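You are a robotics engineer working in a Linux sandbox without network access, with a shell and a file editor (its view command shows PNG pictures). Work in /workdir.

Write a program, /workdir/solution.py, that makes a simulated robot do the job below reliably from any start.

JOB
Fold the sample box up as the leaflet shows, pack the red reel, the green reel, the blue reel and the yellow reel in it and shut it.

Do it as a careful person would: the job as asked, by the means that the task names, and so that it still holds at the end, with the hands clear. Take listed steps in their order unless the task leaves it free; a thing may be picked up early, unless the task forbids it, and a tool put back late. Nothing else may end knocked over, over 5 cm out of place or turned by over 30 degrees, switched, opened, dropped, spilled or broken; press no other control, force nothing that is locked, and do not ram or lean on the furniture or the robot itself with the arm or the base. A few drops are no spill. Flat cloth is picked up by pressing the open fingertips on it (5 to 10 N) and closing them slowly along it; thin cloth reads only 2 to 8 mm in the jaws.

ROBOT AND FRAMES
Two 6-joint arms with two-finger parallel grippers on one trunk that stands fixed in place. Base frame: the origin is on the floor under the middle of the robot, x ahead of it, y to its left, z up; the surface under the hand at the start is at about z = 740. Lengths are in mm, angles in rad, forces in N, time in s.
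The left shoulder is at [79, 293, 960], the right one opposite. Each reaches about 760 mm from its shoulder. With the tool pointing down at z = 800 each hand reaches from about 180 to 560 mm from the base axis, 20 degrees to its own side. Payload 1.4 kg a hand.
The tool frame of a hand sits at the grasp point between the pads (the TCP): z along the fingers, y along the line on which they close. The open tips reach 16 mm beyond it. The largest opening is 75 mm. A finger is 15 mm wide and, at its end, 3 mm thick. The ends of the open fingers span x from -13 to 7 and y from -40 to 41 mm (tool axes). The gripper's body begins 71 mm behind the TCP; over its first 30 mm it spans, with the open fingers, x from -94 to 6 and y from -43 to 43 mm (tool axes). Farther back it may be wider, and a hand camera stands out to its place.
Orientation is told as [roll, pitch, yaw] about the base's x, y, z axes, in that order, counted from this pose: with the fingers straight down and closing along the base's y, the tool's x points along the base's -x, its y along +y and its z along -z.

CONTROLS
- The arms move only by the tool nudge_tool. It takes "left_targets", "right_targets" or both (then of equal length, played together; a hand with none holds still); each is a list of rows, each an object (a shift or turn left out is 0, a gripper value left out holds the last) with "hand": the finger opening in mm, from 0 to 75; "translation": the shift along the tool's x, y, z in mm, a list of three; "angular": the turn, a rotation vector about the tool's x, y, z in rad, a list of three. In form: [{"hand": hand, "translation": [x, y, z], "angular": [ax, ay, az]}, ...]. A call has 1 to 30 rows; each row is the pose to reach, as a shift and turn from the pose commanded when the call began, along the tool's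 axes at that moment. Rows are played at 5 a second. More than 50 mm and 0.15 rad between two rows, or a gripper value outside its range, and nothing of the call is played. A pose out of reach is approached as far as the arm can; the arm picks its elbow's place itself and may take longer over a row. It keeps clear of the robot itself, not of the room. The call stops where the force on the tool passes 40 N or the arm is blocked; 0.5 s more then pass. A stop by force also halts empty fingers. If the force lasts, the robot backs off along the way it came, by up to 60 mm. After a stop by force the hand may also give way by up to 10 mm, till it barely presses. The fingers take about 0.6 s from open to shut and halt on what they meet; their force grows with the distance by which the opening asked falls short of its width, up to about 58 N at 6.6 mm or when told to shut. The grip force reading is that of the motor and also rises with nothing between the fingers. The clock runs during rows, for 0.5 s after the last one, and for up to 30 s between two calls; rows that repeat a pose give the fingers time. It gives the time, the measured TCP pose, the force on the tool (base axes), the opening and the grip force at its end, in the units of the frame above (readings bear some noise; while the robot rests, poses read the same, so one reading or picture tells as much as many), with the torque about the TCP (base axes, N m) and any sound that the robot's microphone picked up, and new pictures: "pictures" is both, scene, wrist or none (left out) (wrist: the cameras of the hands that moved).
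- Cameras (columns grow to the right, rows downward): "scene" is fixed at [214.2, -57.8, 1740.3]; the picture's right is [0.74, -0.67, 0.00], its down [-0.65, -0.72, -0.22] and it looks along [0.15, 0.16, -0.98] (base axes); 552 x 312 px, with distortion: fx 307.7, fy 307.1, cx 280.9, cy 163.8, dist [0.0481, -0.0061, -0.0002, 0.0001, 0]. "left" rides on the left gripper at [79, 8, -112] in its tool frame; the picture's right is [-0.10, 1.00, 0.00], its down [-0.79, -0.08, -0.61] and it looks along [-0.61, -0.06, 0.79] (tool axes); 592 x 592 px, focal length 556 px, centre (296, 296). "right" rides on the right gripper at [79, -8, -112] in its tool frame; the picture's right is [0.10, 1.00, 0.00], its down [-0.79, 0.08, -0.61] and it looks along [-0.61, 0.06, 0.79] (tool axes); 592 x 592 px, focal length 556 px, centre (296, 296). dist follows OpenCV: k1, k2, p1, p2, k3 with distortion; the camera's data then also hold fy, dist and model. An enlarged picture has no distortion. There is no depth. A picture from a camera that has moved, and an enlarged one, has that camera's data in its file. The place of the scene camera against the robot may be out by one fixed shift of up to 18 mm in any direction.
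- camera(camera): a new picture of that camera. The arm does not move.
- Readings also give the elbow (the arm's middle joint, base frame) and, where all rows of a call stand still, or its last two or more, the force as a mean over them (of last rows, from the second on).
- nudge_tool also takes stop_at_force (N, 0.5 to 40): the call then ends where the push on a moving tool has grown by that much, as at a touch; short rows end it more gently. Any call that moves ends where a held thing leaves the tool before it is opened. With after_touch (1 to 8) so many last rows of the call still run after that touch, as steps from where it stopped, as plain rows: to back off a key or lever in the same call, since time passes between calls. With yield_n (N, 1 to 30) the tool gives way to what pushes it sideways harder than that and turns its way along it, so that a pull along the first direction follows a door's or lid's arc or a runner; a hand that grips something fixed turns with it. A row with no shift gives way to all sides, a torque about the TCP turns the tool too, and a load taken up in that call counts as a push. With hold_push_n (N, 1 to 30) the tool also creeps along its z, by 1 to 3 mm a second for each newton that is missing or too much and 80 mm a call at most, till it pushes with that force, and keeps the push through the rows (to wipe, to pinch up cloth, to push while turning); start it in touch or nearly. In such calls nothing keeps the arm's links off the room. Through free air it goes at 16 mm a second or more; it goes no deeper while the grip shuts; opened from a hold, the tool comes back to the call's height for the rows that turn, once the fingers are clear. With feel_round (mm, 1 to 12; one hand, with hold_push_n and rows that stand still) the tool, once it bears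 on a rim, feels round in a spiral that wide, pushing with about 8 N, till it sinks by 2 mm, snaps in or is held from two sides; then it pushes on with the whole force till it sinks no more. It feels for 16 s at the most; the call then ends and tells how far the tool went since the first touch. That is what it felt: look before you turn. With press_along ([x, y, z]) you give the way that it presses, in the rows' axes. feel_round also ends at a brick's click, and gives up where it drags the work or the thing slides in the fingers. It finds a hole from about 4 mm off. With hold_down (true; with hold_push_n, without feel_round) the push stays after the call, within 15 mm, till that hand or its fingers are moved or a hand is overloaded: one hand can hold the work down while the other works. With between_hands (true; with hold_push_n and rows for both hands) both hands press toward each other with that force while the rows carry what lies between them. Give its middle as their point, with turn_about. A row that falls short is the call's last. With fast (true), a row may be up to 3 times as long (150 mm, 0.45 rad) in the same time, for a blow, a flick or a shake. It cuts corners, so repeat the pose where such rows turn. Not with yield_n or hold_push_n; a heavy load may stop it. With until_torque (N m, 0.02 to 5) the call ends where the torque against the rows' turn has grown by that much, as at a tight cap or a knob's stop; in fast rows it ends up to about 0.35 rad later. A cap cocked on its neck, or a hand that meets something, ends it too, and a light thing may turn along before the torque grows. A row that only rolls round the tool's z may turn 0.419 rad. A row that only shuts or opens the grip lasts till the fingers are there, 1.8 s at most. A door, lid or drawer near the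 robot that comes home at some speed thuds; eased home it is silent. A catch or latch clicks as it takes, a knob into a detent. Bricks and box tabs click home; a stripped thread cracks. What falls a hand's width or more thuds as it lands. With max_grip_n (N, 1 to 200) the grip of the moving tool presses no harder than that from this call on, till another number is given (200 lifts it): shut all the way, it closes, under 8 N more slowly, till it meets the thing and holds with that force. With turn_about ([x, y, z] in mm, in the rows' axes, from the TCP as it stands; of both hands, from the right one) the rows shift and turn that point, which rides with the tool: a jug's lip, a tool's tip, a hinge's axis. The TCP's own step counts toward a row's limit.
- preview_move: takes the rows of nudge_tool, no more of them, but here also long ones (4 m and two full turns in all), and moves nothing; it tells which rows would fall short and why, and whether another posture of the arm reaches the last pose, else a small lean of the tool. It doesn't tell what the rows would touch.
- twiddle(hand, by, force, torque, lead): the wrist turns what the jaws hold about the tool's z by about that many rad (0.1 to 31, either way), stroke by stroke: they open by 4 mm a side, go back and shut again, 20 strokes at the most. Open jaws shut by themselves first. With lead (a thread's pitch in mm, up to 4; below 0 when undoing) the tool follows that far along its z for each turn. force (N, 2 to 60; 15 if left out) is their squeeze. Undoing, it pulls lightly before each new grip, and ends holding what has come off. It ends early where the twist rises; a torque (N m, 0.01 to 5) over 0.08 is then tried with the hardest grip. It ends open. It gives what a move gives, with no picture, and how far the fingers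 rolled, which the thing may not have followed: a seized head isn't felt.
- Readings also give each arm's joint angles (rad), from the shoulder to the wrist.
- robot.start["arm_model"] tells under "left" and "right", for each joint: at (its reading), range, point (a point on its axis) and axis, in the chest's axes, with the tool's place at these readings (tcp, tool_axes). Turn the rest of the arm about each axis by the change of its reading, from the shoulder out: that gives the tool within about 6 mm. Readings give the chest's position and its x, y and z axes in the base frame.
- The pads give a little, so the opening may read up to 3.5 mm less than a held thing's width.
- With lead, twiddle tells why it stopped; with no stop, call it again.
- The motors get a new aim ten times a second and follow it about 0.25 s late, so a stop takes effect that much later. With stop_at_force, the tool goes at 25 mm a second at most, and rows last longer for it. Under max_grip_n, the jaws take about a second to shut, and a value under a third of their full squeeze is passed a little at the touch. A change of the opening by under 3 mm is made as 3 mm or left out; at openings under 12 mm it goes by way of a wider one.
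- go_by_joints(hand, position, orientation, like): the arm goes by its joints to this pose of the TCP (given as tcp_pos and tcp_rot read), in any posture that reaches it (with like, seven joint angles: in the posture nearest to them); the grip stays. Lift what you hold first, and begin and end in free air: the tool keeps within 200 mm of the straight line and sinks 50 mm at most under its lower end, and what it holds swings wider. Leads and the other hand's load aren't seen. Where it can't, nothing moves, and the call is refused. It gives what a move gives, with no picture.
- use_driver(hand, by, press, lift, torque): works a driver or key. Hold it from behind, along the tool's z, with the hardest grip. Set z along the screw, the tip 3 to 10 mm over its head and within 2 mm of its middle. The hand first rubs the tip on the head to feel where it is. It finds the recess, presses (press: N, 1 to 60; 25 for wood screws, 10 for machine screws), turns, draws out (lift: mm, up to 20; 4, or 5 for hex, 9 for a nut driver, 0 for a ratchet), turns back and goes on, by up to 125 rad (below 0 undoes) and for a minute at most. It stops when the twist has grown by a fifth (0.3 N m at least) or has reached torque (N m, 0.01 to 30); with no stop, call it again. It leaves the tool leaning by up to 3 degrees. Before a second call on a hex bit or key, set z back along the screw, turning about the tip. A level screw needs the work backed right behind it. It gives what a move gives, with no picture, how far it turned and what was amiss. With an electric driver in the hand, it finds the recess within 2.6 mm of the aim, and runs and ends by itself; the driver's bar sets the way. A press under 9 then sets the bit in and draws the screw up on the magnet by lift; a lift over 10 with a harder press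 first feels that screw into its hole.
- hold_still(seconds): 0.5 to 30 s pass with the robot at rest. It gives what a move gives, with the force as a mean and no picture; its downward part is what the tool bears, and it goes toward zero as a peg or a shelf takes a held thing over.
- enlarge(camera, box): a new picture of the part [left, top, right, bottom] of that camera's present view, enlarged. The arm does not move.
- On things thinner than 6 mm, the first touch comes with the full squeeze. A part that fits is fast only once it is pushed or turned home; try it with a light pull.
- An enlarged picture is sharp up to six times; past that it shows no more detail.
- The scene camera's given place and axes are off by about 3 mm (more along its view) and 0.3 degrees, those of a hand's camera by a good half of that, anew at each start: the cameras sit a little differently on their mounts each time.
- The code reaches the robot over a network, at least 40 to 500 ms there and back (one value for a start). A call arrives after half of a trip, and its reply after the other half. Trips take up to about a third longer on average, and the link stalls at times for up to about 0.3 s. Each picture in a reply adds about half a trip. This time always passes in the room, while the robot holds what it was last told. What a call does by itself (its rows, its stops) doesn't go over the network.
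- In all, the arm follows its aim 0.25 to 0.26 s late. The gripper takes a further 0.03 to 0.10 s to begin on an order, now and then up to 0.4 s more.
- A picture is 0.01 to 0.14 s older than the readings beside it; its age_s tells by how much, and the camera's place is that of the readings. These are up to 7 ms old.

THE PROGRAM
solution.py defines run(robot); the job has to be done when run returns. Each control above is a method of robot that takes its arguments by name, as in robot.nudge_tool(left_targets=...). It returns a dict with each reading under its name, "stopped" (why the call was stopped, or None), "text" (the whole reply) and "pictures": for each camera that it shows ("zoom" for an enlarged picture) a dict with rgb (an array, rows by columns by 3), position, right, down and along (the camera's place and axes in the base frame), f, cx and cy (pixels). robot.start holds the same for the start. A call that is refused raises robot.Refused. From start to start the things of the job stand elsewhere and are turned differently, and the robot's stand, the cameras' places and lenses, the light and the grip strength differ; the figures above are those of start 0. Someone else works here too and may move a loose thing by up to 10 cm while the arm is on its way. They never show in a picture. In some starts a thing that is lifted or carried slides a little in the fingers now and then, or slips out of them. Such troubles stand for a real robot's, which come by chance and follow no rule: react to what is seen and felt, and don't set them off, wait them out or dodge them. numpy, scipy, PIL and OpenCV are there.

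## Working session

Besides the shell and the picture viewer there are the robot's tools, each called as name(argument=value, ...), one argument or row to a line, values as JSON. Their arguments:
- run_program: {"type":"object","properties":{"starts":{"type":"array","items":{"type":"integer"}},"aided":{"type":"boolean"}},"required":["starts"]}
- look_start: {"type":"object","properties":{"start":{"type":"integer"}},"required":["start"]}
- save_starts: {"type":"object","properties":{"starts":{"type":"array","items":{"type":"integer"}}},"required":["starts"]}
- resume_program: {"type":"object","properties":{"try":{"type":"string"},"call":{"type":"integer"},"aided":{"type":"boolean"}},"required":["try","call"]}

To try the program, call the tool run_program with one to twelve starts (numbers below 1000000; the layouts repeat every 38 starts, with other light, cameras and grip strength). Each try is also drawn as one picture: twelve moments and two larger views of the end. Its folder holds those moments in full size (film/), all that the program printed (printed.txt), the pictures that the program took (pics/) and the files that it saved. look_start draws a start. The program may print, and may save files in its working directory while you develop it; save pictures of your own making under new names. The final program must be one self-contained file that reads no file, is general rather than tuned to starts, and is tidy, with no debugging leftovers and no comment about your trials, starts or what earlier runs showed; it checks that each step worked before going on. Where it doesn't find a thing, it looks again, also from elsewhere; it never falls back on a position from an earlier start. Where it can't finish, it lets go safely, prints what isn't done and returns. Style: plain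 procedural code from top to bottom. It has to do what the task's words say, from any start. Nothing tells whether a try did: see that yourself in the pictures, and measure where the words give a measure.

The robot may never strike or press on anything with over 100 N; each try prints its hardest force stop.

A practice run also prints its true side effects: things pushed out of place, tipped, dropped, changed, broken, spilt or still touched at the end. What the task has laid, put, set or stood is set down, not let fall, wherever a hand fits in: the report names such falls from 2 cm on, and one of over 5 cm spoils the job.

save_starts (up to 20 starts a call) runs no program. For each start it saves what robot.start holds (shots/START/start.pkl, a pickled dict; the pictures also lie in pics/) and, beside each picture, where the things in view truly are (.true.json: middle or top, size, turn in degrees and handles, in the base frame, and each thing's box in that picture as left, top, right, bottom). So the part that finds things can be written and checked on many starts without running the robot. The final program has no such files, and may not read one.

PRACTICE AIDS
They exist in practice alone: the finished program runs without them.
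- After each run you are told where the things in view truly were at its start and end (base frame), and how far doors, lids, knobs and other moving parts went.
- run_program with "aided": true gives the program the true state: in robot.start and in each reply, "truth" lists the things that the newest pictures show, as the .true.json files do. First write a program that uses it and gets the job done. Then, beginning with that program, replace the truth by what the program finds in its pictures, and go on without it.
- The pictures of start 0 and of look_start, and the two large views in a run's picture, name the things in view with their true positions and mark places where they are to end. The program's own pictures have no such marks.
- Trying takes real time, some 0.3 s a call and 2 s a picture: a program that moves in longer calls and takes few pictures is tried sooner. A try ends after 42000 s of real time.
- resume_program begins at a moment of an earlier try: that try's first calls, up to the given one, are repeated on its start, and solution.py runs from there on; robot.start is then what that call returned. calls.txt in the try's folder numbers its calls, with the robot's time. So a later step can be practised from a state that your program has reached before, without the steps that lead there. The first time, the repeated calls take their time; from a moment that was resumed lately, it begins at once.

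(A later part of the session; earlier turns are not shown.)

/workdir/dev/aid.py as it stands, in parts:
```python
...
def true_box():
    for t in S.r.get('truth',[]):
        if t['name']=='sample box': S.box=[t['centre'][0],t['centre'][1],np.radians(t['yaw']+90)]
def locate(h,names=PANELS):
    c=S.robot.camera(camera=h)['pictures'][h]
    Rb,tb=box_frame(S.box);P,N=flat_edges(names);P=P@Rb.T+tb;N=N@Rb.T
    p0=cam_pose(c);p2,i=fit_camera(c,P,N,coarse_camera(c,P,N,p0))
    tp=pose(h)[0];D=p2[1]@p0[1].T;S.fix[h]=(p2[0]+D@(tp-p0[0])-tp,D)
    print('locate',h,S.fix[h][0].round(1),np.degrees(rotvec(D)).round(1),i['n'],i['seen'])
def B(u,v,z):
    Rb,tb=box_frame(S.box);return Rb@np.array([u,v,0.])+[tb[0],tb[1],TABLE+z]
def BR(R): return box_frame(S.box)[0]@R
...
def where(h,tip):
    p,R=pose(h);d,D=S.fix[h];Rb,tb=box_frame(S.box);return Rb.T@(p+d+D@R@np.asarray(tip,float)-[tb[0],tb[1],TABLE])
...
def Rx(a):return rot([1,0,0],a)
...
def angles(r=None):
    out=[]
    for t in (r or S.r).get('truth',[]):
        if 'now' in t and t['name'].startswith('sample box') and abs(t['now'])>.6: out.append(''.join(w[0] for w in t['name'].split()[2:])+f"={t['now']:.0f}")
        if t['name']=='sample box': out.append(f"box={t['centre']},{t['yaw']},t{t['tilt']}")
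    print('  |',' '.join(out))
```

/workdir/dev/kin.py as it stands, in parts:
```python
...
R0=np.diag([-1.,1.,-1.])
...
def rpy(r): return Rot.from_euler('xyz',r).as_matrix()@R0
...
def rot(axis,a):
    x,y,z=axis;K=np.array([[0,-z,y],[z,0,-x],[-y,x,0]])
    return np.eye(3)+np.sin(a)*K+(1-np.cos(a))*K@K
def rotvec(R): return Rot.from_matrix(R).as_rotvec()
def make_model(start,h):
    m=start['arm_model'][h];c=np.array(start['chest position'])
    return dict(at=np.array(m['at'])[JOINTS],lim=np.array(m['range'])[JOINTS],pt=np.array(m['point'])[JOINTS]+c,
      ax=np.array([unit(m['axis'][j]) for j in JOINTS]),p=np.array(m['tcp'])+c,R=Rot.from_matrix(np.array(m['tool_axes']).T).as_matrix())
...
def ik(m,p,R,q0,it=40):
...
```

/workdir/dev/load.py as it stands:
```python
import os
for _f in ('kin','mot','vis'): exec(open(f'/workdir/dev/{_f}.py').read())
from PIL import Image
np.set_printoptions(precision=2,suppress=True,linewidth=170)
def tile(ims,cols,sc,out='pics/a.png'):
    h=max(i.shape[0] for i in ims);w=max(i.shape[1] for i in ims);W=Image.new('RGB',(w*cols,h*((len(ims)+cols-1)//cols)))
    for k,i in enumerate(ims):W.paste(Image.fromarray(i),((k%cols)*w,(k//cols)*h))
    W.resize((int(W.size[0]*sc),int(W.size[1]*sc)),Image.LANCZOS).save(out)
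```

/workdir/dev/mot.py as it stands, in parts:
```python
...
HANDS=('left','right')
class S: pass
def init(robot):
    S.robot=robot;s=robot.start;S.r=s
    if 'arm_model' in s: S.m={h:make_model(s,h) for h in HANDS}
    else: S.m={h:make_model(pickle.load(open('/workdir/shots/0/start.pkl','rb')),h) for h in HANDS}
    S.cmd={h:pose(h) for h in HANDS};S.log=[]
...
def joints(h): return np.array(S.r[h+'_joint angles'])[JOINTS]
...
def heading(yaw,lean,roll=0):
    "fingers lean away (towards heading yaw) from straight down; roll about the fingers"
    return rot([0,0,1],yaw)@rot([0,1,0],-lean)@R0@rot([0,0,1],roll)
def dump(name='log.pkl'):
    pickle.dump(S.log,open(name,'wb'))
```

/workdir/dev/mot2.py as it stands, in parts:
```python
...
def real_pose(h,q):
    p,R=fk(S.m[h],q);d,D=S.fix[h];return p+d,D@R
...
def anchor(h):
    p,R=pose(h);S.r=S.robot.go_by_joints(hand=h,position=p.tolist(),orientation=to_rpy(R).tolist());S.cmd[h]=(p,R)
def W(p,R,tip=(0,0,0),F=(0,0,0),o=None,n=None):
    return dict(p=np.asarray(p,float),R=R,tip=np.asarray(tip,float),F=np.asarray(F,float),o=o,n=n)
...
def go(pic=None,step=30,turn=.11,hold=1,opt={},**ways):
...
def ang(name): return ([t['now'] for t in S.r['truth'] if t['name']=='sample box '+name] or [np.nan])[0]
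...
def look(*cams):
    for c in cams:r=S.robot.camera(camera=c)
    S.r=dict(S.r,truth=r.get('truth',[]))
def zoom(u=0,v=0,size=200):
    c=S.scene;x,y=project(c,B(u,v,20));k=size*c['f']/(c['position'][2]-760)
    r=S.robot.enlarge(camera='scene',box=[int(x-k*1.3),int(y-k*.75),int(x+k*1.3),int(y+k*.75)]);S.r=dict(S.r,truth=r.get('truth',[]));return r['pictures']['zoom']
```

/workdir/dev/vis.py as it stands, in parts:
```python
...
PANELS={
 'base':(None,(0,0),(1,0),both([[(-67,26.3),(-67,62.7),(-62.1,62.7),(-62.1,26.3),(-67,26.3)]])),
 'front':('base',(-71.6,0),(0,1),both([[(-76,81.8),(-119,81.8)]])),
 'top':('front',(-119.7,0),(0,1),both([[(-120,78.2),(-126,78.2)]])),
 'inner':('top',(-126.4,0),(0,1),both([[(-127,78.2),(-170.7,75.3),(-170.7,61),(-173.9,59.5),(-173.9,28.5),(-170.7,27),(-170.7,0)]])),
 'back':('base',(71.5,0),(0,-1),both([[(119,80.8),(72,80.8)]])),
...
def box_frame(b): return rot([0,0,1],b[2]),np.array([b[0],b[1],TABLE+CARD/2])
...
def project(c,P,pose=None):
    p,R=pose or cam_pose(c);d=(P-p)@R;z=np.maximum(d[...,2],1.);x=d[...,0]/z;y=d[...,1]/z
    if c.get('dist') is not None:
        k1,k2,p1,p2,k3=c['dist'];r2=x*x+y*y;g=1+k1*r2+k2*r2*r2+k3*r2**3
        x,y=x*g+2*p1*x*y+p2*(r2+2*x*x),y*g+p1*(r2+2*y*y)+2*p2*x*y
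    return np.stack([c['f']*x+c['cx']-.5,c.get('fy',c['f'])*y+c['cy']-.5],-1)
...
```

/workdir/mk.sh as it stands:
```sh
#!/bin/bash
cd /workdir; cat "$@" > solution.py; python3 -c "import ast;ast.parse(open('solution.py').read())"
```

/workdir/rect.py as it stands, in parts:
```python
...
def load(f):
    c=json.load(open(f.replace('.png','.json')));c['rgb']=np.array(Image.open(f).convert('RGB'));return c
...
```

View /workdir/pics/a.png

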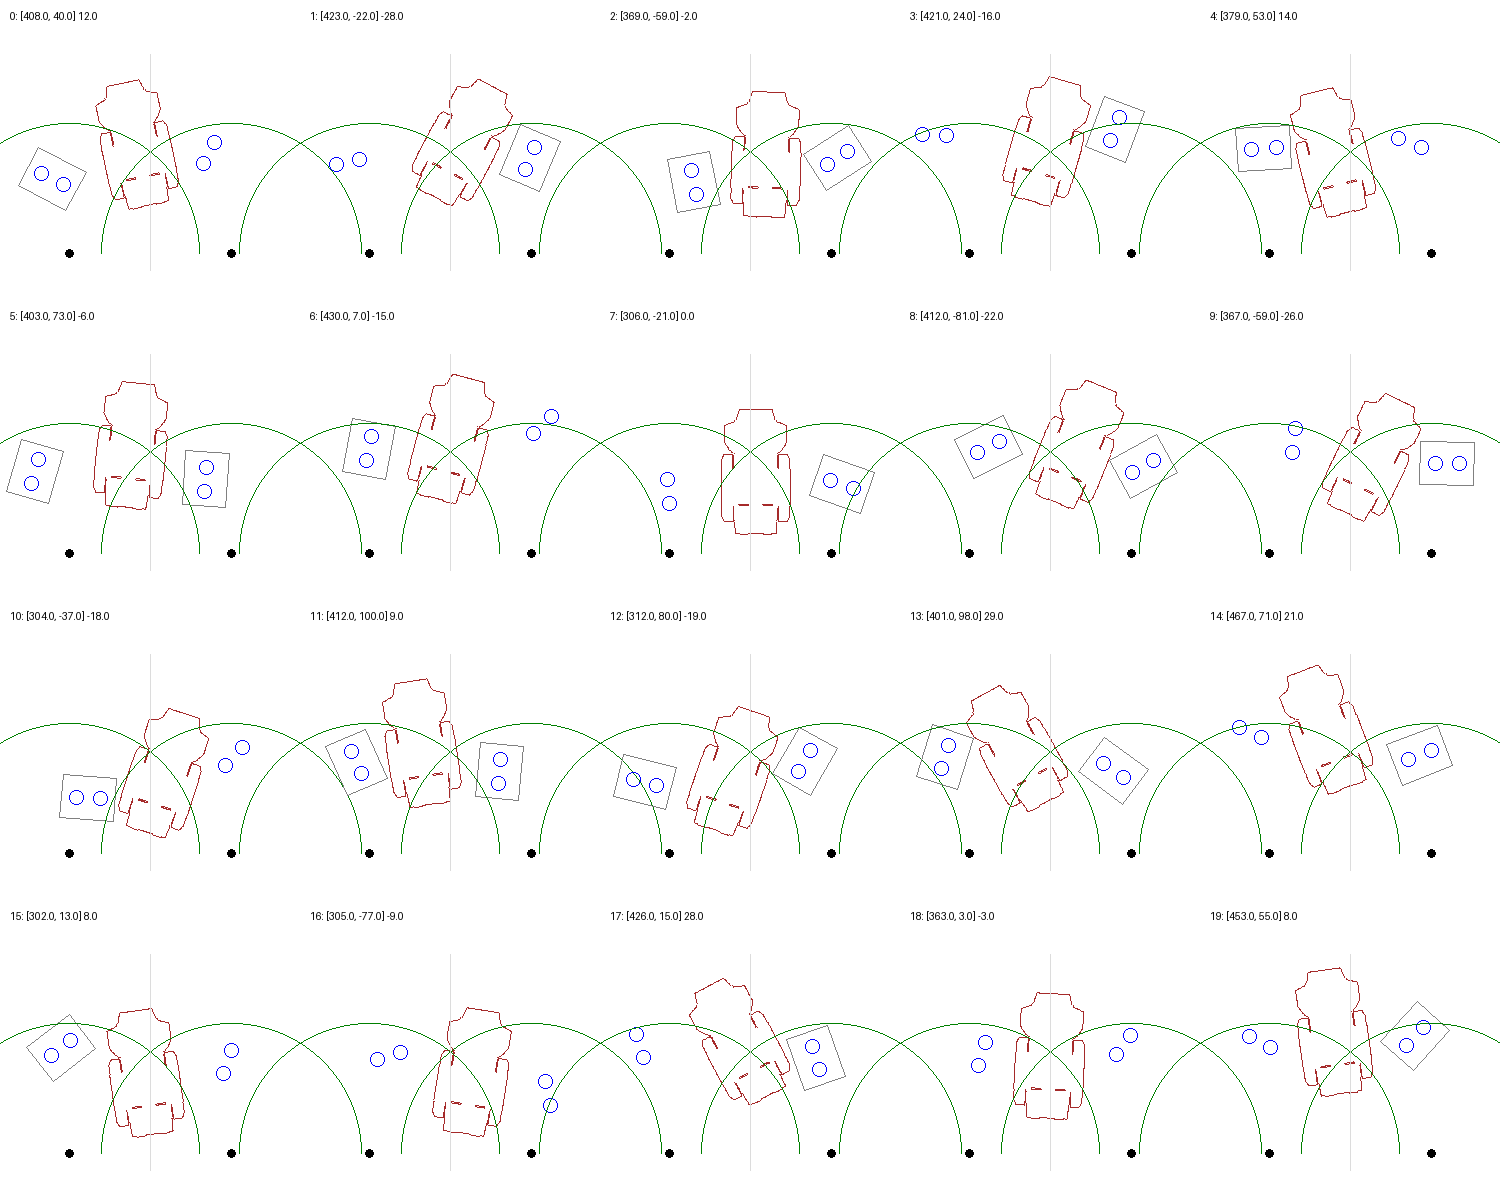

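```bash
cd /workdir && cat > dev/e7.py <<'E'
def run(robot):
    init(robot);true_box();S.scene=robot.start['pictures']['scene']
    for h in HANDS:anchor(h)
    go(left=W(B(0,330,200),BR(heading(0,.0)),o=0))
    for roll,o in((0,75),(0,0),(1.5708,0)):
        go(right=W([480,-150,1000],heading(0,1.5708,roll),o=o),hold=3)
        x,y=project(S.scene,np.array([390,-150,1000.]));robot.enlarge(camera='scene',box=[int(x-90),int(y-60),int(x+90),int(y+60)])
    go(right=W(B(-20,-110,70),BR(Rx(.1)@R0),o=74))
    locate('right');look('scene')
    def TI(o):return (2,o/2+1.5,16)
    def TO(o):return (2,-o/2-1.5,16)
    RR=lambda f:BR(Rx(f)@R0)
    def say(t):print(t,S.r['t'],'o',S.r['right_opening'],'g',S.r['right_grasp_force'],'F',np.round(S.r['right_force']),'a',ang('right side'),'outer',where('right',TO(S.r['right_opening'])).round(1).tolist(),'inner',where('right',TI(S.r['right_opening'])).round(1).tolist(),end='');angles()
    bias,F,G=-.01,26,12
    go(right=W(B(0,-133,12),RR(.06+bias),TO(74),o=74),opt=dict(max_grip_n=G))
    go(right=[W(B(0,-133,0),RR(.06+bias),TO(74)),W(B(0,-133,0),RR(.06+bias),TO(74),(0,0,-3))],step=6)
    go(right=W(B(0,-94.5,1.4),RR(.036+bias),(2,0,16),(0,0,-14)))
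    S.want['right']['o']=0
    go(right=W(B(0,-92.5,1.4),RR(.036+bias),(2,0,16),(0,0,-F),o=0,n=4),hold=1);say('closed')
    d=S.r['right_opening']+1.5-46.6
    def at(a):
        a=np.radians(a);y=d+46.6*np.cos(a);z=46.6*np.sin(a)-1.4;c=np.hypot(y,z)-1.5
        return W(B(0,-81.5+d,2.8),RR(bias-np.arctan2(z,y)),TI(c),(0,0,-F),o=0,n=1)
    go(right=[at(a) for a in range(4,61,4)]);say('rolled')
    w=S.want['right'];w['o']=S.r['right_opening'];go(right=[W(w['p'],w['R'],w['tip'],n=3),W(w['p']+[0,0,8],w['R'],TI(75),o=75)]);say('off');true_box()
    go(right=W(B(0,-60,8),RR(0),TI(75),o=75));say('back')
    go(right=W(B(0,-60,2.8),RR(0),TI(75),(0,0,-10),o=75),step=6);say('down')
    for o,f in((62,0),(58,.2),(53,.4),(47,.55),(38,.55),(28,.55),(18,.55),(8,.55),(0,.55)):
        d=np.interp(o,[0,47],[3.5,21.5])
        go(right=W(B(0,-81.5+d,2.8),RR(-f),TI(o),(0,0,-8),o=o,n=2));say(o)
    zoom();look('scene')
    go(right=W(B(0,-78,2.8),RR(-.1),TI(0),(0,0,-4),o=0));say('relaxed')
    go(right=W(B(0,-80,12),RR(-.1),(2,0,16),o=40));say('open')
    go(right=W(B(0,-80,70),RR(-.1),(2,0,16),o=40));say('up')
    dump()
E
./mk.sh dev/kin.py dev/mot.py dev/vis.py dev/aid.py dev/mot2.py dev/e7.py
```

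```text
(no output)
```

run_program(
  starts=[7],
  aided=true,
)

```text
start 7: the program ran to its end; ended at 53 s after 34 calls; force stops 0; side effects: none; picture: runs/018_start7/film.png
truly, at the start (base frame, mm): sample box middle [306.0, -21.0, 741.0], turned -90.0 degrees; reel middle [336.0, 304.0, 754.0], turned 93.0 degrees; sample box inside top [307.0, -21.0, 743.0], turned -90.0 degrees; reel middle [246.0, 299.0, 754.0], turned 93.0 degrees; reel middle [303.0, -382.0, 754.0], turned -19.0 degrees; reel middle [332.0, -297.0, 754.0], turned -19.0 degrees; sample box left side middle [305.0, 85.0, 741.0], turned to -0.0 degrees (shut 90.0, open 0.0); sample box right back ear middle [401.0, -126.0, 741.0], turned to 0.0 degrees (shut 90.0, open 0.0); sample box right side middle [306.0, -126.0, 741.0], turned to -0.0 degrees (shut 90.0, open 0.0); sample box left back ear middle [400.0, 85.0, 741.0], turned to 0.0 degrees (shut 90.0, open 0.0); sample box left front ear middle [207.0, 84.0, 741.0], turned to -0.0 degrees (shut 90.0, open 0.0); sample box back wall middle [401.0, -20.0, 741.0], turned to -0.0 degrees (shut 90.0, open 0.0); sample box right lid wing middle [495.0, -115.0, 741.0], turned to 0.0 degrees (shut 90.0, open 0.0); sample box right front ear middle [209.0, -127.0, 741.0], turned to -0.0 degrees (shut 90.0, open 0.0); sample box front wall middle [210.0, -21.0, 741.0], turned to -0.0 degrees (shut 90.0, open 0.0); second sample tray middle [318.0, -340.0, 746.0], turned -19.0 degrees
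truly, at the end (base frame, mm): sample box middle [305.0, -26.0, 741.0], turned -88.0 degrees; reel middle [336.0, 304.0, 754.0], turned 93.0 degrees; sample box inside top [307.0, -26.0, 743.0], turned -88.0 degrees; reel middle [246.0, 299.0, 754.0], turned 93.0 degrees; reel middle [303.0, -382.0, 754.0], turned -19.0 degrees; reel middle [332.0, -297.0, 754.0], turned -19.0 degrees; sample box right side middle [309.0, -130.0, 749.0], turned to 19.2 degrees (shut 90.0, open 0.0); sample box right back ear middle [404.0, -127.0, 749.0], turned to 0.0 degrees (shut 90.0, open 0.0); sample box back wall middle [401.0, -23.0, 742.0], turned to 0.0 degrees (shut 90.0, open 0.0); sample box front wall middle [210.0, -29.0, 742.0], turned to 0.0 degrees (shut 90.0, open 0.0); sample box wall top middle [182.0, -30.0, 742.0], turned to -0.0 degrees (shut 90.0, open 0.0); sample box inner wall middle [155.0, -30.0, 742.0], turned to -0.0 degrees (shut 90.0, open 0.0); sample box left side middle [302.0, 80.0, 742.0], turned to 0.0 degrees (shut 90.0, open 0.0); first sample tray middle [291.0, 301.0, 746.0], turned 93.0 degrees; sample box right lid wing middle [497.0, -115.0, 742.0], turned to 0.1 degrees (shut 90.0, open 0.0); sample box lid middle [491.0, -20.0, 742.0], turned to -0.0 degrees (shut 90.0, open 0.0)
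truly, parts that move: sample box left side turns from 90 (shut) to 0 (open) degrees: -0 at the start, -0 to -0 on the way, 0 at the end; sample box right back ear turns from 90 (shut) to 0 (open) degrees: 0 at the start, 0 to 0 on the way, 0 at the end; sample box right side turns from 90 (shut) to 0 (open) degrees: -0 at the start, -0 to 49.8 on the way, 19.2 at the end; sample box left back ear turns from 90 (shut) to 0 (open) degrees: 0 at the start, 0 to 0 on the way, 0 at the end; sample box left front ear turns from 90 (shut) to 0 (open) degrees: -0 at the start, -0 to -0 on the way, -0 at the end; sample box back wall turns from 90 (shut) to 0 (open) degrees: -0 at the start, -0 to 0.1 on the way, 0 at the end; sample box right lid wing turns from 90 (shut) to 0 (open) degrees: 0 at the start, 0 to 0.1 on the way, 0.1 at the end; sample box right front ear turns from 90 (shut) to 0 (open) degrees: -0 at the start, -0 to -0 on the way, 0 at the end
locate right [-0.5  0.6 -0.6] [-2.3 -0.7 -3.1] 149 156
closed 26.3 o 67.3 g 10.8 F [-3. -2. 27.] a -0.0 outer [1.2, -130.7, -0.5] inner [1.2, -60.4, 0.3]  | box=[306.0, -23.0, 741.0],-90.0,t0
rolled 30.4 o 50.5 g 5.7 F [ 1.  0. 24.] a 49.8 outer [-1.1, -104.8, 38.8] inner [-1.1, -65.0, 3.0]  | box=[306.0, -18.0, 741.0],-90.0,t0 rs=50
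off 32.1 o 74.9 g 0.0 F [ 3.  4. -2.] a 24.5 outer [-1.8, -125.6, 65.7] inner [-3.3, -69.0, 12.2]  | box=[306.0, -16.0, 742.0],-90.0,t0 rs=24
back 34.4 o 74.9 g 0.0 F [ 3.  2. -2.] a 24.5 outer [-1.2, -138.1, 6.9] inner [-1.0, -60.2, 6.8]  | box=[306.0, -16.0, 742.0],-90.0,t0 rs=24
down 35.4 o 74.9 g 0.1 F [-3. -1. 12.] a 24.5 outer [-2.7, -143.4, 2.5] inner [-3.0, -65.5, 1.3]  | box=[306.0, -16.0, 741.0],-90.0,t0 rs=24
62 36.7 o 62.7 g 0.0 F [ 1. -2.  9.] a 24.5 outer [-4.0, -131.6, 3.2] inner [-3.7, -65.9, 2.0]  | box=[306.0, -18.0, 741.0],-90.0,t0 rs=24
58 38.0 o 59.7 g 0.0 F [-3. -3.  9.] a 26.8 outer [-3.7, -127.7, 16.9] inner [-3.8, -66.6, 2.8]  | box=[306.0, -18.0, 741.0],-90.0,t0 rs=27
53 39.3 o 53.2 g 0.0 F [-2. -5. 10.] a 33.7 outer [-2.6, -119.8, 27.2] inner [-2.9, -68.7, 3.7]  | box=[307.0, -15.0, 741.0],-90.0,t0 rs=34
47 40.6 o 46.7 g 0.0 F [-2. -5. 10.] a 24.9 outer [-1.8, -111.5, 32.4] inner [-2.5, -70.1, 4.8]  | box=[307.0, -10.0, 741.0],-90.0,t0 rs=25
38 42.4 o 36.5 g 0.0 F [-2. -4.  9.] a 24.9 outer [-1.5, -103.7, 26.4] inner [-1.9, -70.7, 4.6]  | box=[308.0, -10.0, 741.0],-90.0,t0 rs=25
28 44.1 o 26.6 g 0.0 F [-2. -3.  9.] a 24.9 outer [-1.0, -97.0, 20.6] inner [-1.1, -72.1, 4.6]  | box=[308.0, -10.0, 741.0],-90.0,t0 rs=25
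18 45.4 o 19.8 g 0.0 F [-4. -6. 10.] a 24.9 outer [-1.1, -92.2, 17.1] inner [-1.1, -73.0, 4.9]  | box=[308.0, -11.0, 741.0],-89.0,t0 rs=25
8 46.7 o 8.7 g 0.0 F [ 1.  0. 10.] a 23.9 outer [0.7, -85.0, 11.0] inner [0.7, -75.1, 4.8]  | box=[308.0, -12.0, 741.0],-89.0,t0 rs=24
0 48.0 o 0.0 g 43.8 F [-3. -4. 10.] a 22.6 outer [1.8, -78.7, 6.4] inner [1.8, -76.2, 4.8]  | box=[308.0, -14.0, 742.0],-89.0,t0 rs=23
relaxed 50.4 o 0.0 g 43.8 F [4. 4. 3.] a 20.3 outer [3.7, -80.7, 4.9] inner [3.7, -77.7, 4.6]  | box=[308.0, -14.0, 742.0],-89.0,t0 rs=20
open 51.5 o 39.9 g 0.0 F [ 1.  0. -2.] a 19.2 outer [-4.5, -103.3, 12.2] inner [-4.6, -60.7, 7.6]  | box=[305.0, -26.0, 741.0],-88.0,t0 rs=19
up 52.7 o 39.9 g 0.0 F [ 0.  0. -1.] a 19.2 outer [-0.0, -100.8, 73.0] inner [0.0, -58.1, 68.9]  | box=[305.0, -26.0, 741.0],-88.0,t0 rs=19
```

```bash
cd /workdir && cat > dev/t9.py <<'E'
exec(open('/workdir/dev/load.py').read())
import json,glob
log=pickle.load(open('runs/018_start7/log.pkl','rb'))
fs=sorted(glob.glob('runs/018_start7/pics/*zoom.png'))[:3];ims=[]
for f,(cmd,r) in zip(fs,log[1:4]):
    c=json.load(open(f[:-4]+'.json'));im=np.array(Image.open(f).convert('RGB'))
    p=np.array(r['right_tcp_pos']);R=rpy(r['right_tcp_rot']);k=1 if abs(R[1,1])>.7 else 0
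    Z,Y=np.meshgrid(np.arange(40,-260,-.5),np.arange(-140,140,.5))
    P=p+Z[...,None]*R[:,2]+Y[...,None]*R[:,k];q=project(c,P).astype(np.float32)
    o=cv2.remap(im,q[...,0],q[...,1],cv2.INTER_CUBIC)
    for z in range(40,-260,-20):cv2.line(o,((40-z)*2,0),((40-z)*2,560),(255,0,0) if z%100==0 else (255,255,0),1) if z%20==0 and z%100==0 else cv2.line(o,((40-z)*2,0),((40-z)*2,12),(255,255,0),1)
    for y in range(-140,140,20):cv2.line(o,(0,(y+140)*2),(600 if y%100==0 else 12,(y+140)*2),(255,0,0) if y%100==0 else (255,255,0),1)
    ims.append(o)
tile(ims,3,.9)
E
python3 dev/t9.py; cat runs/018_start7/pics/00*zoom.json | head -5
```

```text
{"position": [97.1, -323.1, 2143.6], "right": [0.6874, -0.7263, 0.0], "down": [-0.6959, -0.6586, -0.2863], "along": [0.208, 0.1968, -0.9581], "f": 1134.1, "cx": 207.9, "cy": 151.5, "age_s": 0.097}{"position": [97.1, -323.1, 2143.6], "right": [0.6874, -0.7263, 0.0], "down": [-0.6959, -0.6586, -0.2863], "along": [0.208, 0.1968, -0.9581], "f": 1134.1, "cx": 207.9, "cy": 151.5, "age_s": 0.102}
```

View /workdir/pics/a.png

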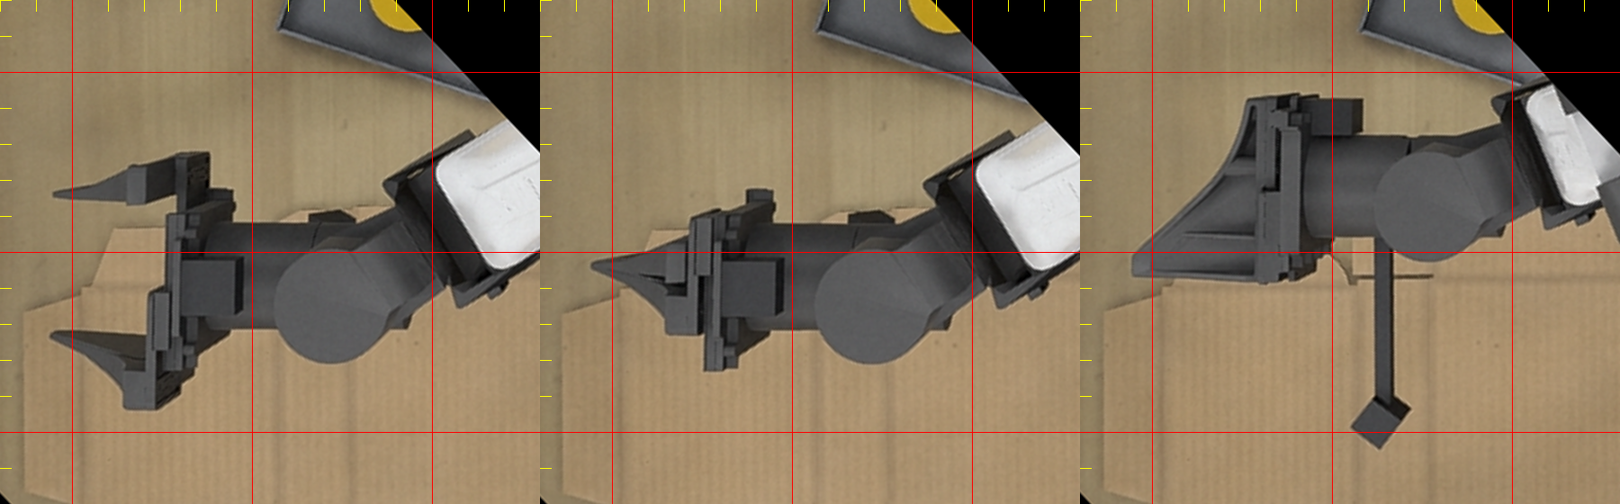

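```bash
cd /workdir && cat > dev/t10.py <<'E'
exec(open('/workdir/dev/load.py').read())
st=pickle.load(open('shots/0/start.pkl','rb'));M={h:make_model(st,h) for h in HANDS}
def seed(h,p):
    b=np.array([60,300 if h=='left' else -300]);return np.array([np.arctan2(p[1]-b[1],p[0]-b[0]),*np.array(st[h+'_joint angles'])[[1,3,4,5]],0])
def ok(h,p,R):
    q,e,mg=ik(M[h],p,R,seed(h,p),80);return mg.min() if e<1 else -1
def fold(h,yaw,n,inner,s,o,gam,psis):
    n=np.array(n,float);r=[]
    for psi in psis:
        R=rot(np.cross([0,0,1.],n),psi)@heading(yaw,gam);r.append(ok(h,np.array(inner)-R@[4,s*o/2,16],R))
    return min(r)
if __name__=='__main__':
  print(M['right']['lim'])
  G=np.arange(-.2,.71,.1)
  for name,yaw,n,u,v,s,ps in(('right side',0,(0,1,0),0,-60,1,(0,.75)),('right wing',0,(0,1,0),185,-45,1,(0,.72)),('inner v0',np.pi/2,(1,0,0),-97,0,-1,(0,.87)),('inner v-45',np.pi/2,(1,0,0),-97,-45,-1,(0,.87))):
    print(name)
    for x in(260,300,340,380,420,460):
        print(x,end=': ')
        for y in(-80,-40,0,40,80):
            g=[g for g in G if fold('right',yaw,n,(x+u,y+v,743),s,65,g,ps)>.06]
            print(f"{min(g):4.1f}..{max(g):3.1f}" if g else '   --    ',end='  ')
        print()
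E
python3 dev/t10.py
```

```text
[[-2.58  3.02]
 [-1.54  2.06]
 [ 0.03  3.05]
 [-1.54  1.54]
 [ 0.03  3.11]
 [-2.06  2.06]]
right side
260: -0.2..0.7  -0.2..0.7   0.0..0.7   0.2..0.7   0.5..0.7  
300: -0.2..0.7  -0.1..0.7   0.1..0.7   0.3..0.7   0.5..0.7  
340: -0.1..0.7   0.0..0.7   0.2..0.7   0.3..0.7   0.5..0.7  
380:  0.0..0.7   0.1..0.7   0.2..0.7   0.4..0.7   0.6..0.7  
420:  0.1..0.7   0.2..0.7   0.3..0.7   0.5..0.7   0.6..0.7  
460:  0.2..0.7   0.3..0.7   0.4..0.7   0.5..0.7   0.7..0.7  
right wing
260:  0.1..0.7   0.3..0.7   0.4..0.7   0.5..0.7   0.7..0.7  
300:  0.3..0.7   0.4..0.7   0.5..0.7   0.6..0.7     --      
340:  0.4..0.7   0.5..0.7   0.6..0.7   0.7..0.7     --      
380:  0.5..0.7   0.6..0.7   0.7..0.7     --         --      
420:  0.6..0.7   0.7..0.7     --         --         --      
460:  0.7..0.7     --         --         --         --      
inner v0
260: -0.2..0.6  -0.2..0.7  -0.1..0.7   0.0..0.7   0.1..0.7  
300: -0.2..0.7  -0.1..0.7   0.0..0.7   0.1..0.7   0.2..0.7  
340:  0.0..0.7   0.1..0.7   0.2..0.7   0.2..0.7   0.3..0.7  
380:  0.2..0.7   0.2..0.7   0.3..0.7   0.4..0.7   0.4..0.7  
420:  0.4..0.7   0.4..0.7   0.5..0.7   0.5..0.7   0.6..0.7  
460:  0.7..0.7   0.6..0.7   0.6..0.7   0.7..0.7   0.7..0.7  
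inner v-45
260: -0.2..0.5  -0.2..0.6  -0.2..0.7  -0.1..0.7   0.0..0.7  
300: -0.2..0.6  -0.2..0.7  -0.1..0.7   0.0..0.7   0.1..0.7  
340: -0.2..0.7   0.0..0.7   0.1..0.7   0.1..0.7   0.2..0.7  
380:  0.1..0.7   0.2..0.7   0.2..0.7   0.3..0.7   0.4..0.7  
420:  0.4..0.7   0.4..0.7   0.4..0.7   0.5..0.7   0.5..0.7  
460:  0.7..0.7   0.7..0.7   0.6..0.7   0.6..0.7   0.7..0.7  
```

```bash
cd /workdir && cat > dev/steps.py <<'E'
UP=np.array([0,0,1.]);SIDE={'left':1,'right':-1}
def state(tag,*hs):
    print(tag,S.r['t'],end=' ')
    for h in hs:
        w=S.want[h];p,R=real_pose(h,joints(h));Rb,tb=box_frame(S.box)
        print(h[0],'err',(Rb.T@(p+R@w['tip']-w['p'])).round(0).astype(int).tolist(),'F',np.round(S.r[h+'_force']).astype(int).tolist(),'o',S.r[h+'_opening'],'g',S.r[h+'_grasp_force'],end=' ')
    print(*[l for l in S.r['text'].split('\n') if 'sound' in l or 'hear' in l],end='');angles()
def park(h):
    w=S.want.get(h) or W(*real_pose(h,joints(h)));p=w['p']-w['R']@w['tip']
    go(**{h:[W([p[0],p[1],max(p[2],850)],w['R']),W([270,SIDE[h]*290,920],heading(-SIDE[h]*.3,0))]})
def grip_limit(h,n):
    w=S.want[h];go(hold=0,opt=dict(max_grip_n=n),**{h:dict(w,n=1)})
class Flap:
    def __init__(s,h,c,n,L,yaw,pitch):
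        s.h=h;s.c=np.array([*c,CARD]);s.n=np.array([*n,0.]);s.L=L;s.Rh=heading(yaw,pitch);s.s=np.sign(s.Rh[:,1]@s.n)
    def R(s,psi):return BR(rot(np.cross(UP,s.n),psi)@s.Rh)
    def at(s,d,z,psi,o,F=0,cmd=None,n=None,side=1):
        return W(B(*(s.c+s.n*d+UP*z)),s.R(psi),(4,side*s.s*(o/2+1.5),16),(0,0,-F),o if cmd is None else cmd,n)
    def go(s,ways,**k):return go(**{s.h:ways},**k)
    def o(s):return S.r[s.h+'_opening']
def start_flap(f,upto,G=12,F=28,names=PANELS):
    h=f.h;out=-f.L-5
    f.go(f.at(out+38,75,-.05,74,side=0));locate(h,names)
    f.go(f.at(out,10,-.05,74,side=-1),opt=dict(max_grip_n=G))
    f.go([f.at(out,-CARD-.5,-.05,74,side=-1),f.at(out,-CARD,-.05,74,3,side=-1),f.at(out+38.5,-1.4,-.026,74,14,side=0)],step=6)
    S.want[h]['o']=0
    f.go(f.at(out+40.5,-1.4,-.026,74,F,0,4,side=0));state('closed',h)
    d=f.o()+1.5-f.L
    def at(a):
        a=np.radians(a);y=d+f.L*np.cos(a);z=f.L*np.sin(a)-1.4
        return f.at(d,0,np.arctan2(z,y)+.01,np.hypot(y,z)-1.5,F,0,1)
    f.go([at(a) for a in np.arange(upto%2.5,upto+1,2.5)]);state('rolled',h)
    w=S.want[h];w['o']=f.o();psi=np.arctan2(f.L*np.sin(np.radians(upto))-1.4,d+f.L*np.cos(np.radians(upto)))
    f.go([f.at(d,0,psi,f.o(),n=3),f.at(d,8,psi,75)]);state('off',h)
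def finish_flap(f,a0,over):
    h=f.h;d=20;true_box();e=f.L*np.cos(np.radians(a0))
    f.go([f.at(d-8,12,.45,75),f.at(d-4,10,0,75),f.at(d,6,0,75)],opt=dict(max_grip_n=6))
    f.go([f.at(d,-.5,0,75),f.at(d,0,0,75,14),f.at(d,0,0,d+e-1,14,n=3)],step=6);state('near',h)
    S.want[h]['o']=0
    f.go([f.at(d,0,psi,d+e-2-psi*14,14,0,1) for psi in np.linspace(0,.6,11)]);state('rolled2',h)
    o=S.want[h]['o']=f.o()
    f.go([f.at(d,0,.6,o,3),f.at(3.5,0,.45,o*.55,3,n=4)],opt=dict(max_grip_n=20));state('half',h)
    f.go([f.at(3.5,0,.3,0,3,n=5)],hold=3);state('pinch',h)
    f.go(f.at(3.5,0,over,2,3,0),hold=2);state('over',h)
    f.go([f.at(3.5,0,0,2,3,0),f.at(3.5,2,0,2,0,0)]);state('back',h)
    f.go([f.at(0,5,0,30,side=0),f.at(0,60,0,30,side=0)]);state('free',h)
def begin(robot):
    init(robot);S.scene=robot.camera(camera='scene')['pictures']['scene'];look('scene');true_box()
    for h in HANDS:anchor(h)
E
cat > dev/e8.py <<'E'
def run(robot):
    begin(robot)
    for h,pitch in(('right',.2),('left',.45)):
        park('left' if h=='right' else 'right');true_box()
        s=SIDE[h];f=Flap(h,(0,s*81.5),(0,-s),46.6,0,pitch)
        start_flap(f,58,names=[n for n in PANELS if h=='right' or n not in('side-','fear-','bear-')]);look('scene')
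        finish_flap(f,ang(h+' side'),.5);look('scene');angles()
    park('left');zoom()
    dump()
E
cat > go.sh <<'E'
./mk.sh dev/kin.py dev/mot.py dev/vis.py dev/aid.py dev/mot2.py dev/steps.py "$@"
E
sh go.sh dev/e8.py
```

```text
(no output)
```

run_program(
  starts=[7],
  aided=true,
)

```text
start 7: the program ran to its end; ended at 12 s after 10 calls; force stops 0; side effects: sample box is still touched; sample box right side is still touched; picture: runs/019_start7/film.png
truly, at the start (base frame, mm): sample box middle [306.0, -21.0, 741.0], turned -90.0 degrees; reel middle [336.0, 304.0, 754.0], turned 93.0 degrees; sample box inside top [307.0, -21.0, 743.0], turned -90.0 degrees; reel middle [246.0, 299.0, 754.0], turned 93.0 degrees; reel middle [303.0, -382.0, 754.0], turned -19.0 degrees; reel middle [332.0, -297.0, 754.0], turned -19.0 degrees; sample box left side middle [305.0, 85.0, 741.0], turned to -0.0 degrees (shut 90.0, open 0.0); sample box right back ear middle [401.0, -126.0, 741.0], turned to 0.0 degrees (shut 90.0, open 0.0); sample box right side middle [306.0, -126.0, 741.0], turned to -0.0 degrees (shut 90.0, open 0.0); sample box left back ear middle [400.0, 85.0, 741.0], turned to 0.0 degrees (shut 90.0, open 0.0); sample box left front ear middle [207.0, 84.0, 741.0], turned to -0.0 degrees (shut 90.0, open 0.0); sample box back wall middle [401.0, -20.0, 741.0], turned to -0.0 degrees (shut 90.0, open 0.0); sample box right lid wing middle [495.0, -115.0, 741.0], turned to 0.0 degrees (shut 90.0, open 0.0); sample box right front ear middle [209.0, -127.0, 741.0], turned to -0.0 degrees (shut 90.0, open 0.0); sample box front wall middle [210.0, -21.0, 741.0], turned to -0.0 degrees (shut 90.0, open 0.0); second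 sample tray middle [318.0, -340.0, 746.0], turned -19.0 degrees
truly, at the end (base frame, mm): sample box middle [305.0, -24.0, 741.0], turned -89.0 degrees; reel middle [336.0, 304.0, 754.0], turned 93.0 degrees; sample box inside top [307.0, -24.0, 743.0], turned -89.0 degrees; reel middle [246.0, 299.0, 754.0], turned 93.0 degrees; reel middle [303.0, -382.0, 754.0], turned -19.0 degrees; reel middle [332.0, -297.0, 754.0], turned -19.0 degrees; sample box right side middle [306.0, -130.0, 741.0], turned to -0.0 degrees (shut 90.0, open 0.0); sample box right back ear middle [402.0, -128.0, 742.0], turned to 0.0 degrees (shut 90.0, open 0.0); sample box front wall middle [210.0, -25.0, 742.0], turned to 0.0 degrees (shut 90.0, open 0.0); sample box back wall middle [401.0, -23.0, 742.0], turned to 0.0 degrees (shut 90.0, open 0.0); sample box wall top middle [182.0, -25.0, 742.0], turned to 0.0 degrees (shut 90.0, open 0.0); sample box inner wall middle [155.0, -25.0, 742.0], turned to -0.0 degrees (shut 90.0, open 0.0); first sample tray middle [291.0, 301.0, 746.0], turned 93.0 degrees; sample box right lid wing middle [496.0, -117.0, 742.0], turned to 0.0 degrees (shut 90.0, open 0.0); sample box left side middle [304.0, 82.0, 742.0], turned to 0.0 degrees (shut 90.0, open 0.0); sample box lid middle [492.0, -22.0, 742.0], turned to -0.0 degrees (shut 90.0, open 0.0)
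truly, parts that move: sample box left side turns from 90 (shut) to 0 (open) degrees: -0 at the start, -0 to -0 on the way, 0 at the end; sample box right back ear turns from 90 (shut) to 0 (open) degrees: 0 at the start, 0 to 0 on the way, 0 at the end; sample box right side turns from 90 (shut) to 0 (open) degrees: -0 at the start, -0 to -0 on the way, -0 at the end; sample box left back ear turns from 90 (shut) to 0 (open) degrees: 0 at the start, 0 to 0 on the way, 0 at the end; sample box left front ear turns from 90 (shut) to 0 (open) degrees: -0 at the start, -0 to -0 on the way, -0 at the end; sample box back wall turns from 90 (shut) to 0 (open) degrees: -0 at the start, -0 to -0 on the way, 0 at the end; sample box right lid wing turns from 90 (shut) to 0 (open) degrees: 0 at the start, 0 to 0 on the way, 0 at the end; sample box right front ear turns from 90 (shut) to 0 (open) degrees: -0 at the start, -0 to -0 on the way, 0 at the end
locate right [ 0.4  1.7 -2. ] [-2.1 -0.7 -3.1] 176 181
  !! None ["right hand out of reach, approached as far as the arm can: row 3 (row 3: the arm would meet the robot's body; short by 8.0 mm and 0.017 rad)"]
```

```bash
cd /workdir && ls runs/019_start7/film; python3 -c "
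from PIL import Image
import glob
print([Image.open(f).size for f in sorted(glob.glob('runs/019_start7/film/*'))][:3],Image.open('runs/019_start7/film.png').size)"
```

```text
00_0s.png
01_0s.png
02_0s.png
03_0s.png
04_0s.png
05_0s.png
06_6s.png
07_6s.png
08_12s.png
09_12s.png
10_12s.png
11_12s.png
[(640, 400), (640, 400), (640, 400)] (1280, 1000)
```

View /workdir/runs/019_start7/film.png

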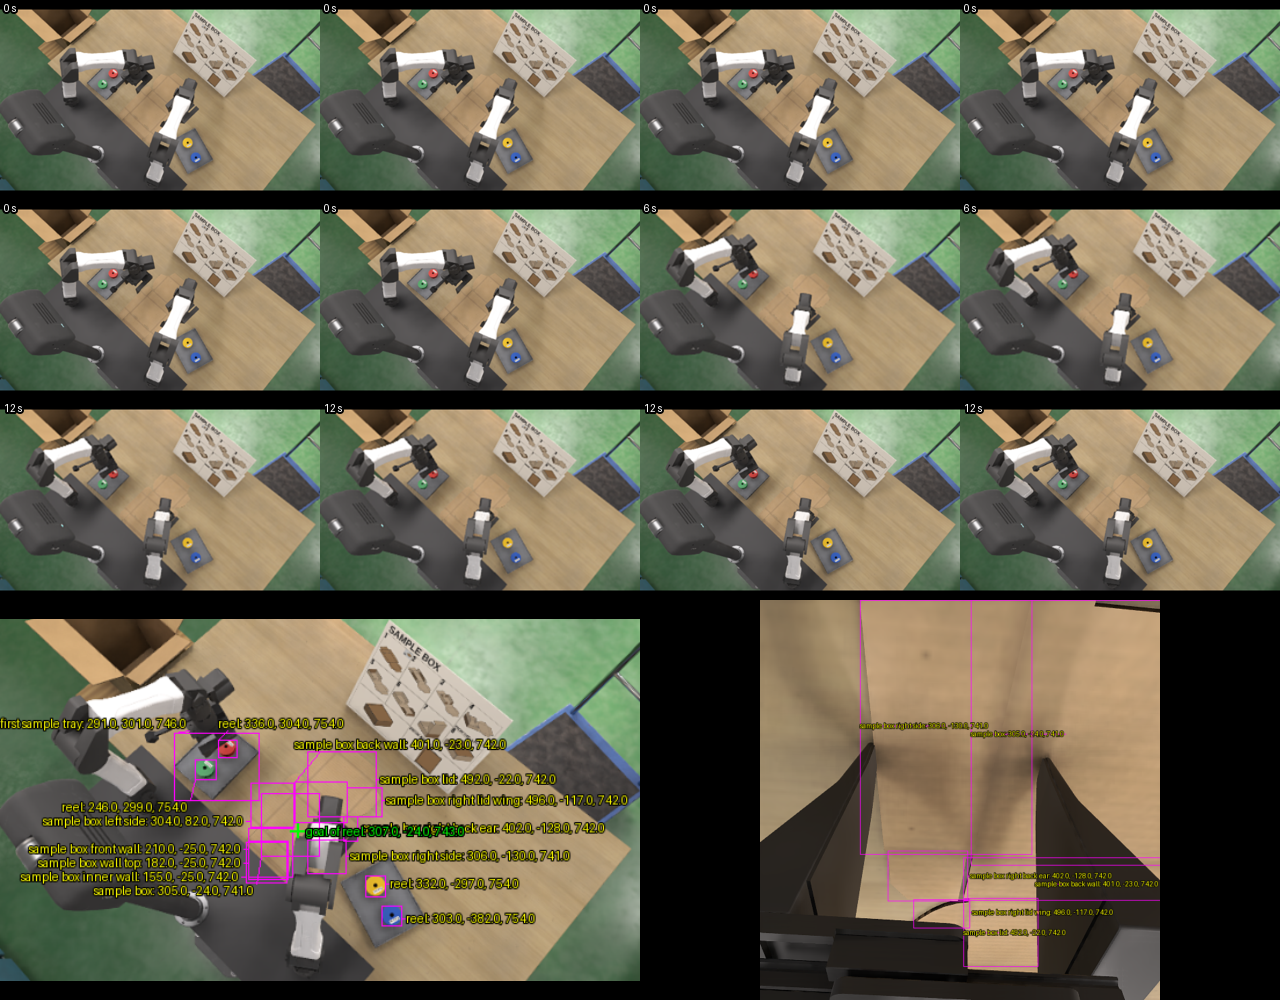

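```bash
cd /workdir && cat > dev/e9.py <<'E'
import re
def prev(**paths):
    a={}
    for h,path in paths.items():
        p0,Rc=S.cmd[h];a[h+'_targets']=[{'translation':(Rc.T@(np.array(p,float)-p0)).tolist(),'angular':rotvec(Rc.T@R).tolist()} for p,R in path]
    return S.robot.preview_move(**a)
def short(t):
    m=re.findall(r'row (\d+): ([^;]*); short by ([\d.]+) mm',t);return [(int(a),b[-12:],float(c)) for a,b,c in m]
def run(robot):
    begin(robot);park('left')
    first=True
    for yaw,lean in((0,0),(0,.3),(0,.6),(1.57,0),(1.57,.5)):
        for y in(-130,0):
            out=[]
            for z in(660,700,756,800,850,900,950):
                R=heading(yaw,lean);r=prev(right=[((420,y,z),R),((20,y,z),R)]);s=short(r['text'])
                if first:print(r);first=False
                out.append(' '.join(f"{'!' if k==1 else ''}{20+d:.0f}{'b' if 'body' in w else 'r'}" for k,w,d in s) or str(r['text'][:60]))
            print(yaw,lean,y,out)
    for (yl,ll),(yr,lr),dx in(((0,0),(0,0),0),((0,.4),(0,.4),0),((-1.57,.0),(1.57,.0),0),((-1.57,.4),(1.57,.4),0),((-1.57,.7),(1.57,.7),0),((-1.57,.7),(1.57,.0),0),((-1.57,.7),(0,.2),0),((-1.57,.4),(0,.2),0),((-.8,.4),(.8,.4),0),((-.8,.7),(.8,.7),0),((-1.57,.4),(1.57,.4),-110),((-.8,.4),(.8,.4),-110),((0,.3),(0,.3),-110)):
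        RL=heading(yl,ll);RR=heading(yr,lr);pl=np.array([370,20,790])-16*RL[:,2];pr=np.array([370+dx,-250,790])-16*RR[:,2]
        r=prev(left=[(pl,RL)]*2,right=[(pr,RR),(pr+[0,290,0],RR)]);print((yl,ll),(yr,lr),dx,[(k,w,round(d-20)) for k,w,d in short(r['text'])])
E
sh go.sh dev/e9.py
```

```text
(no output)
```

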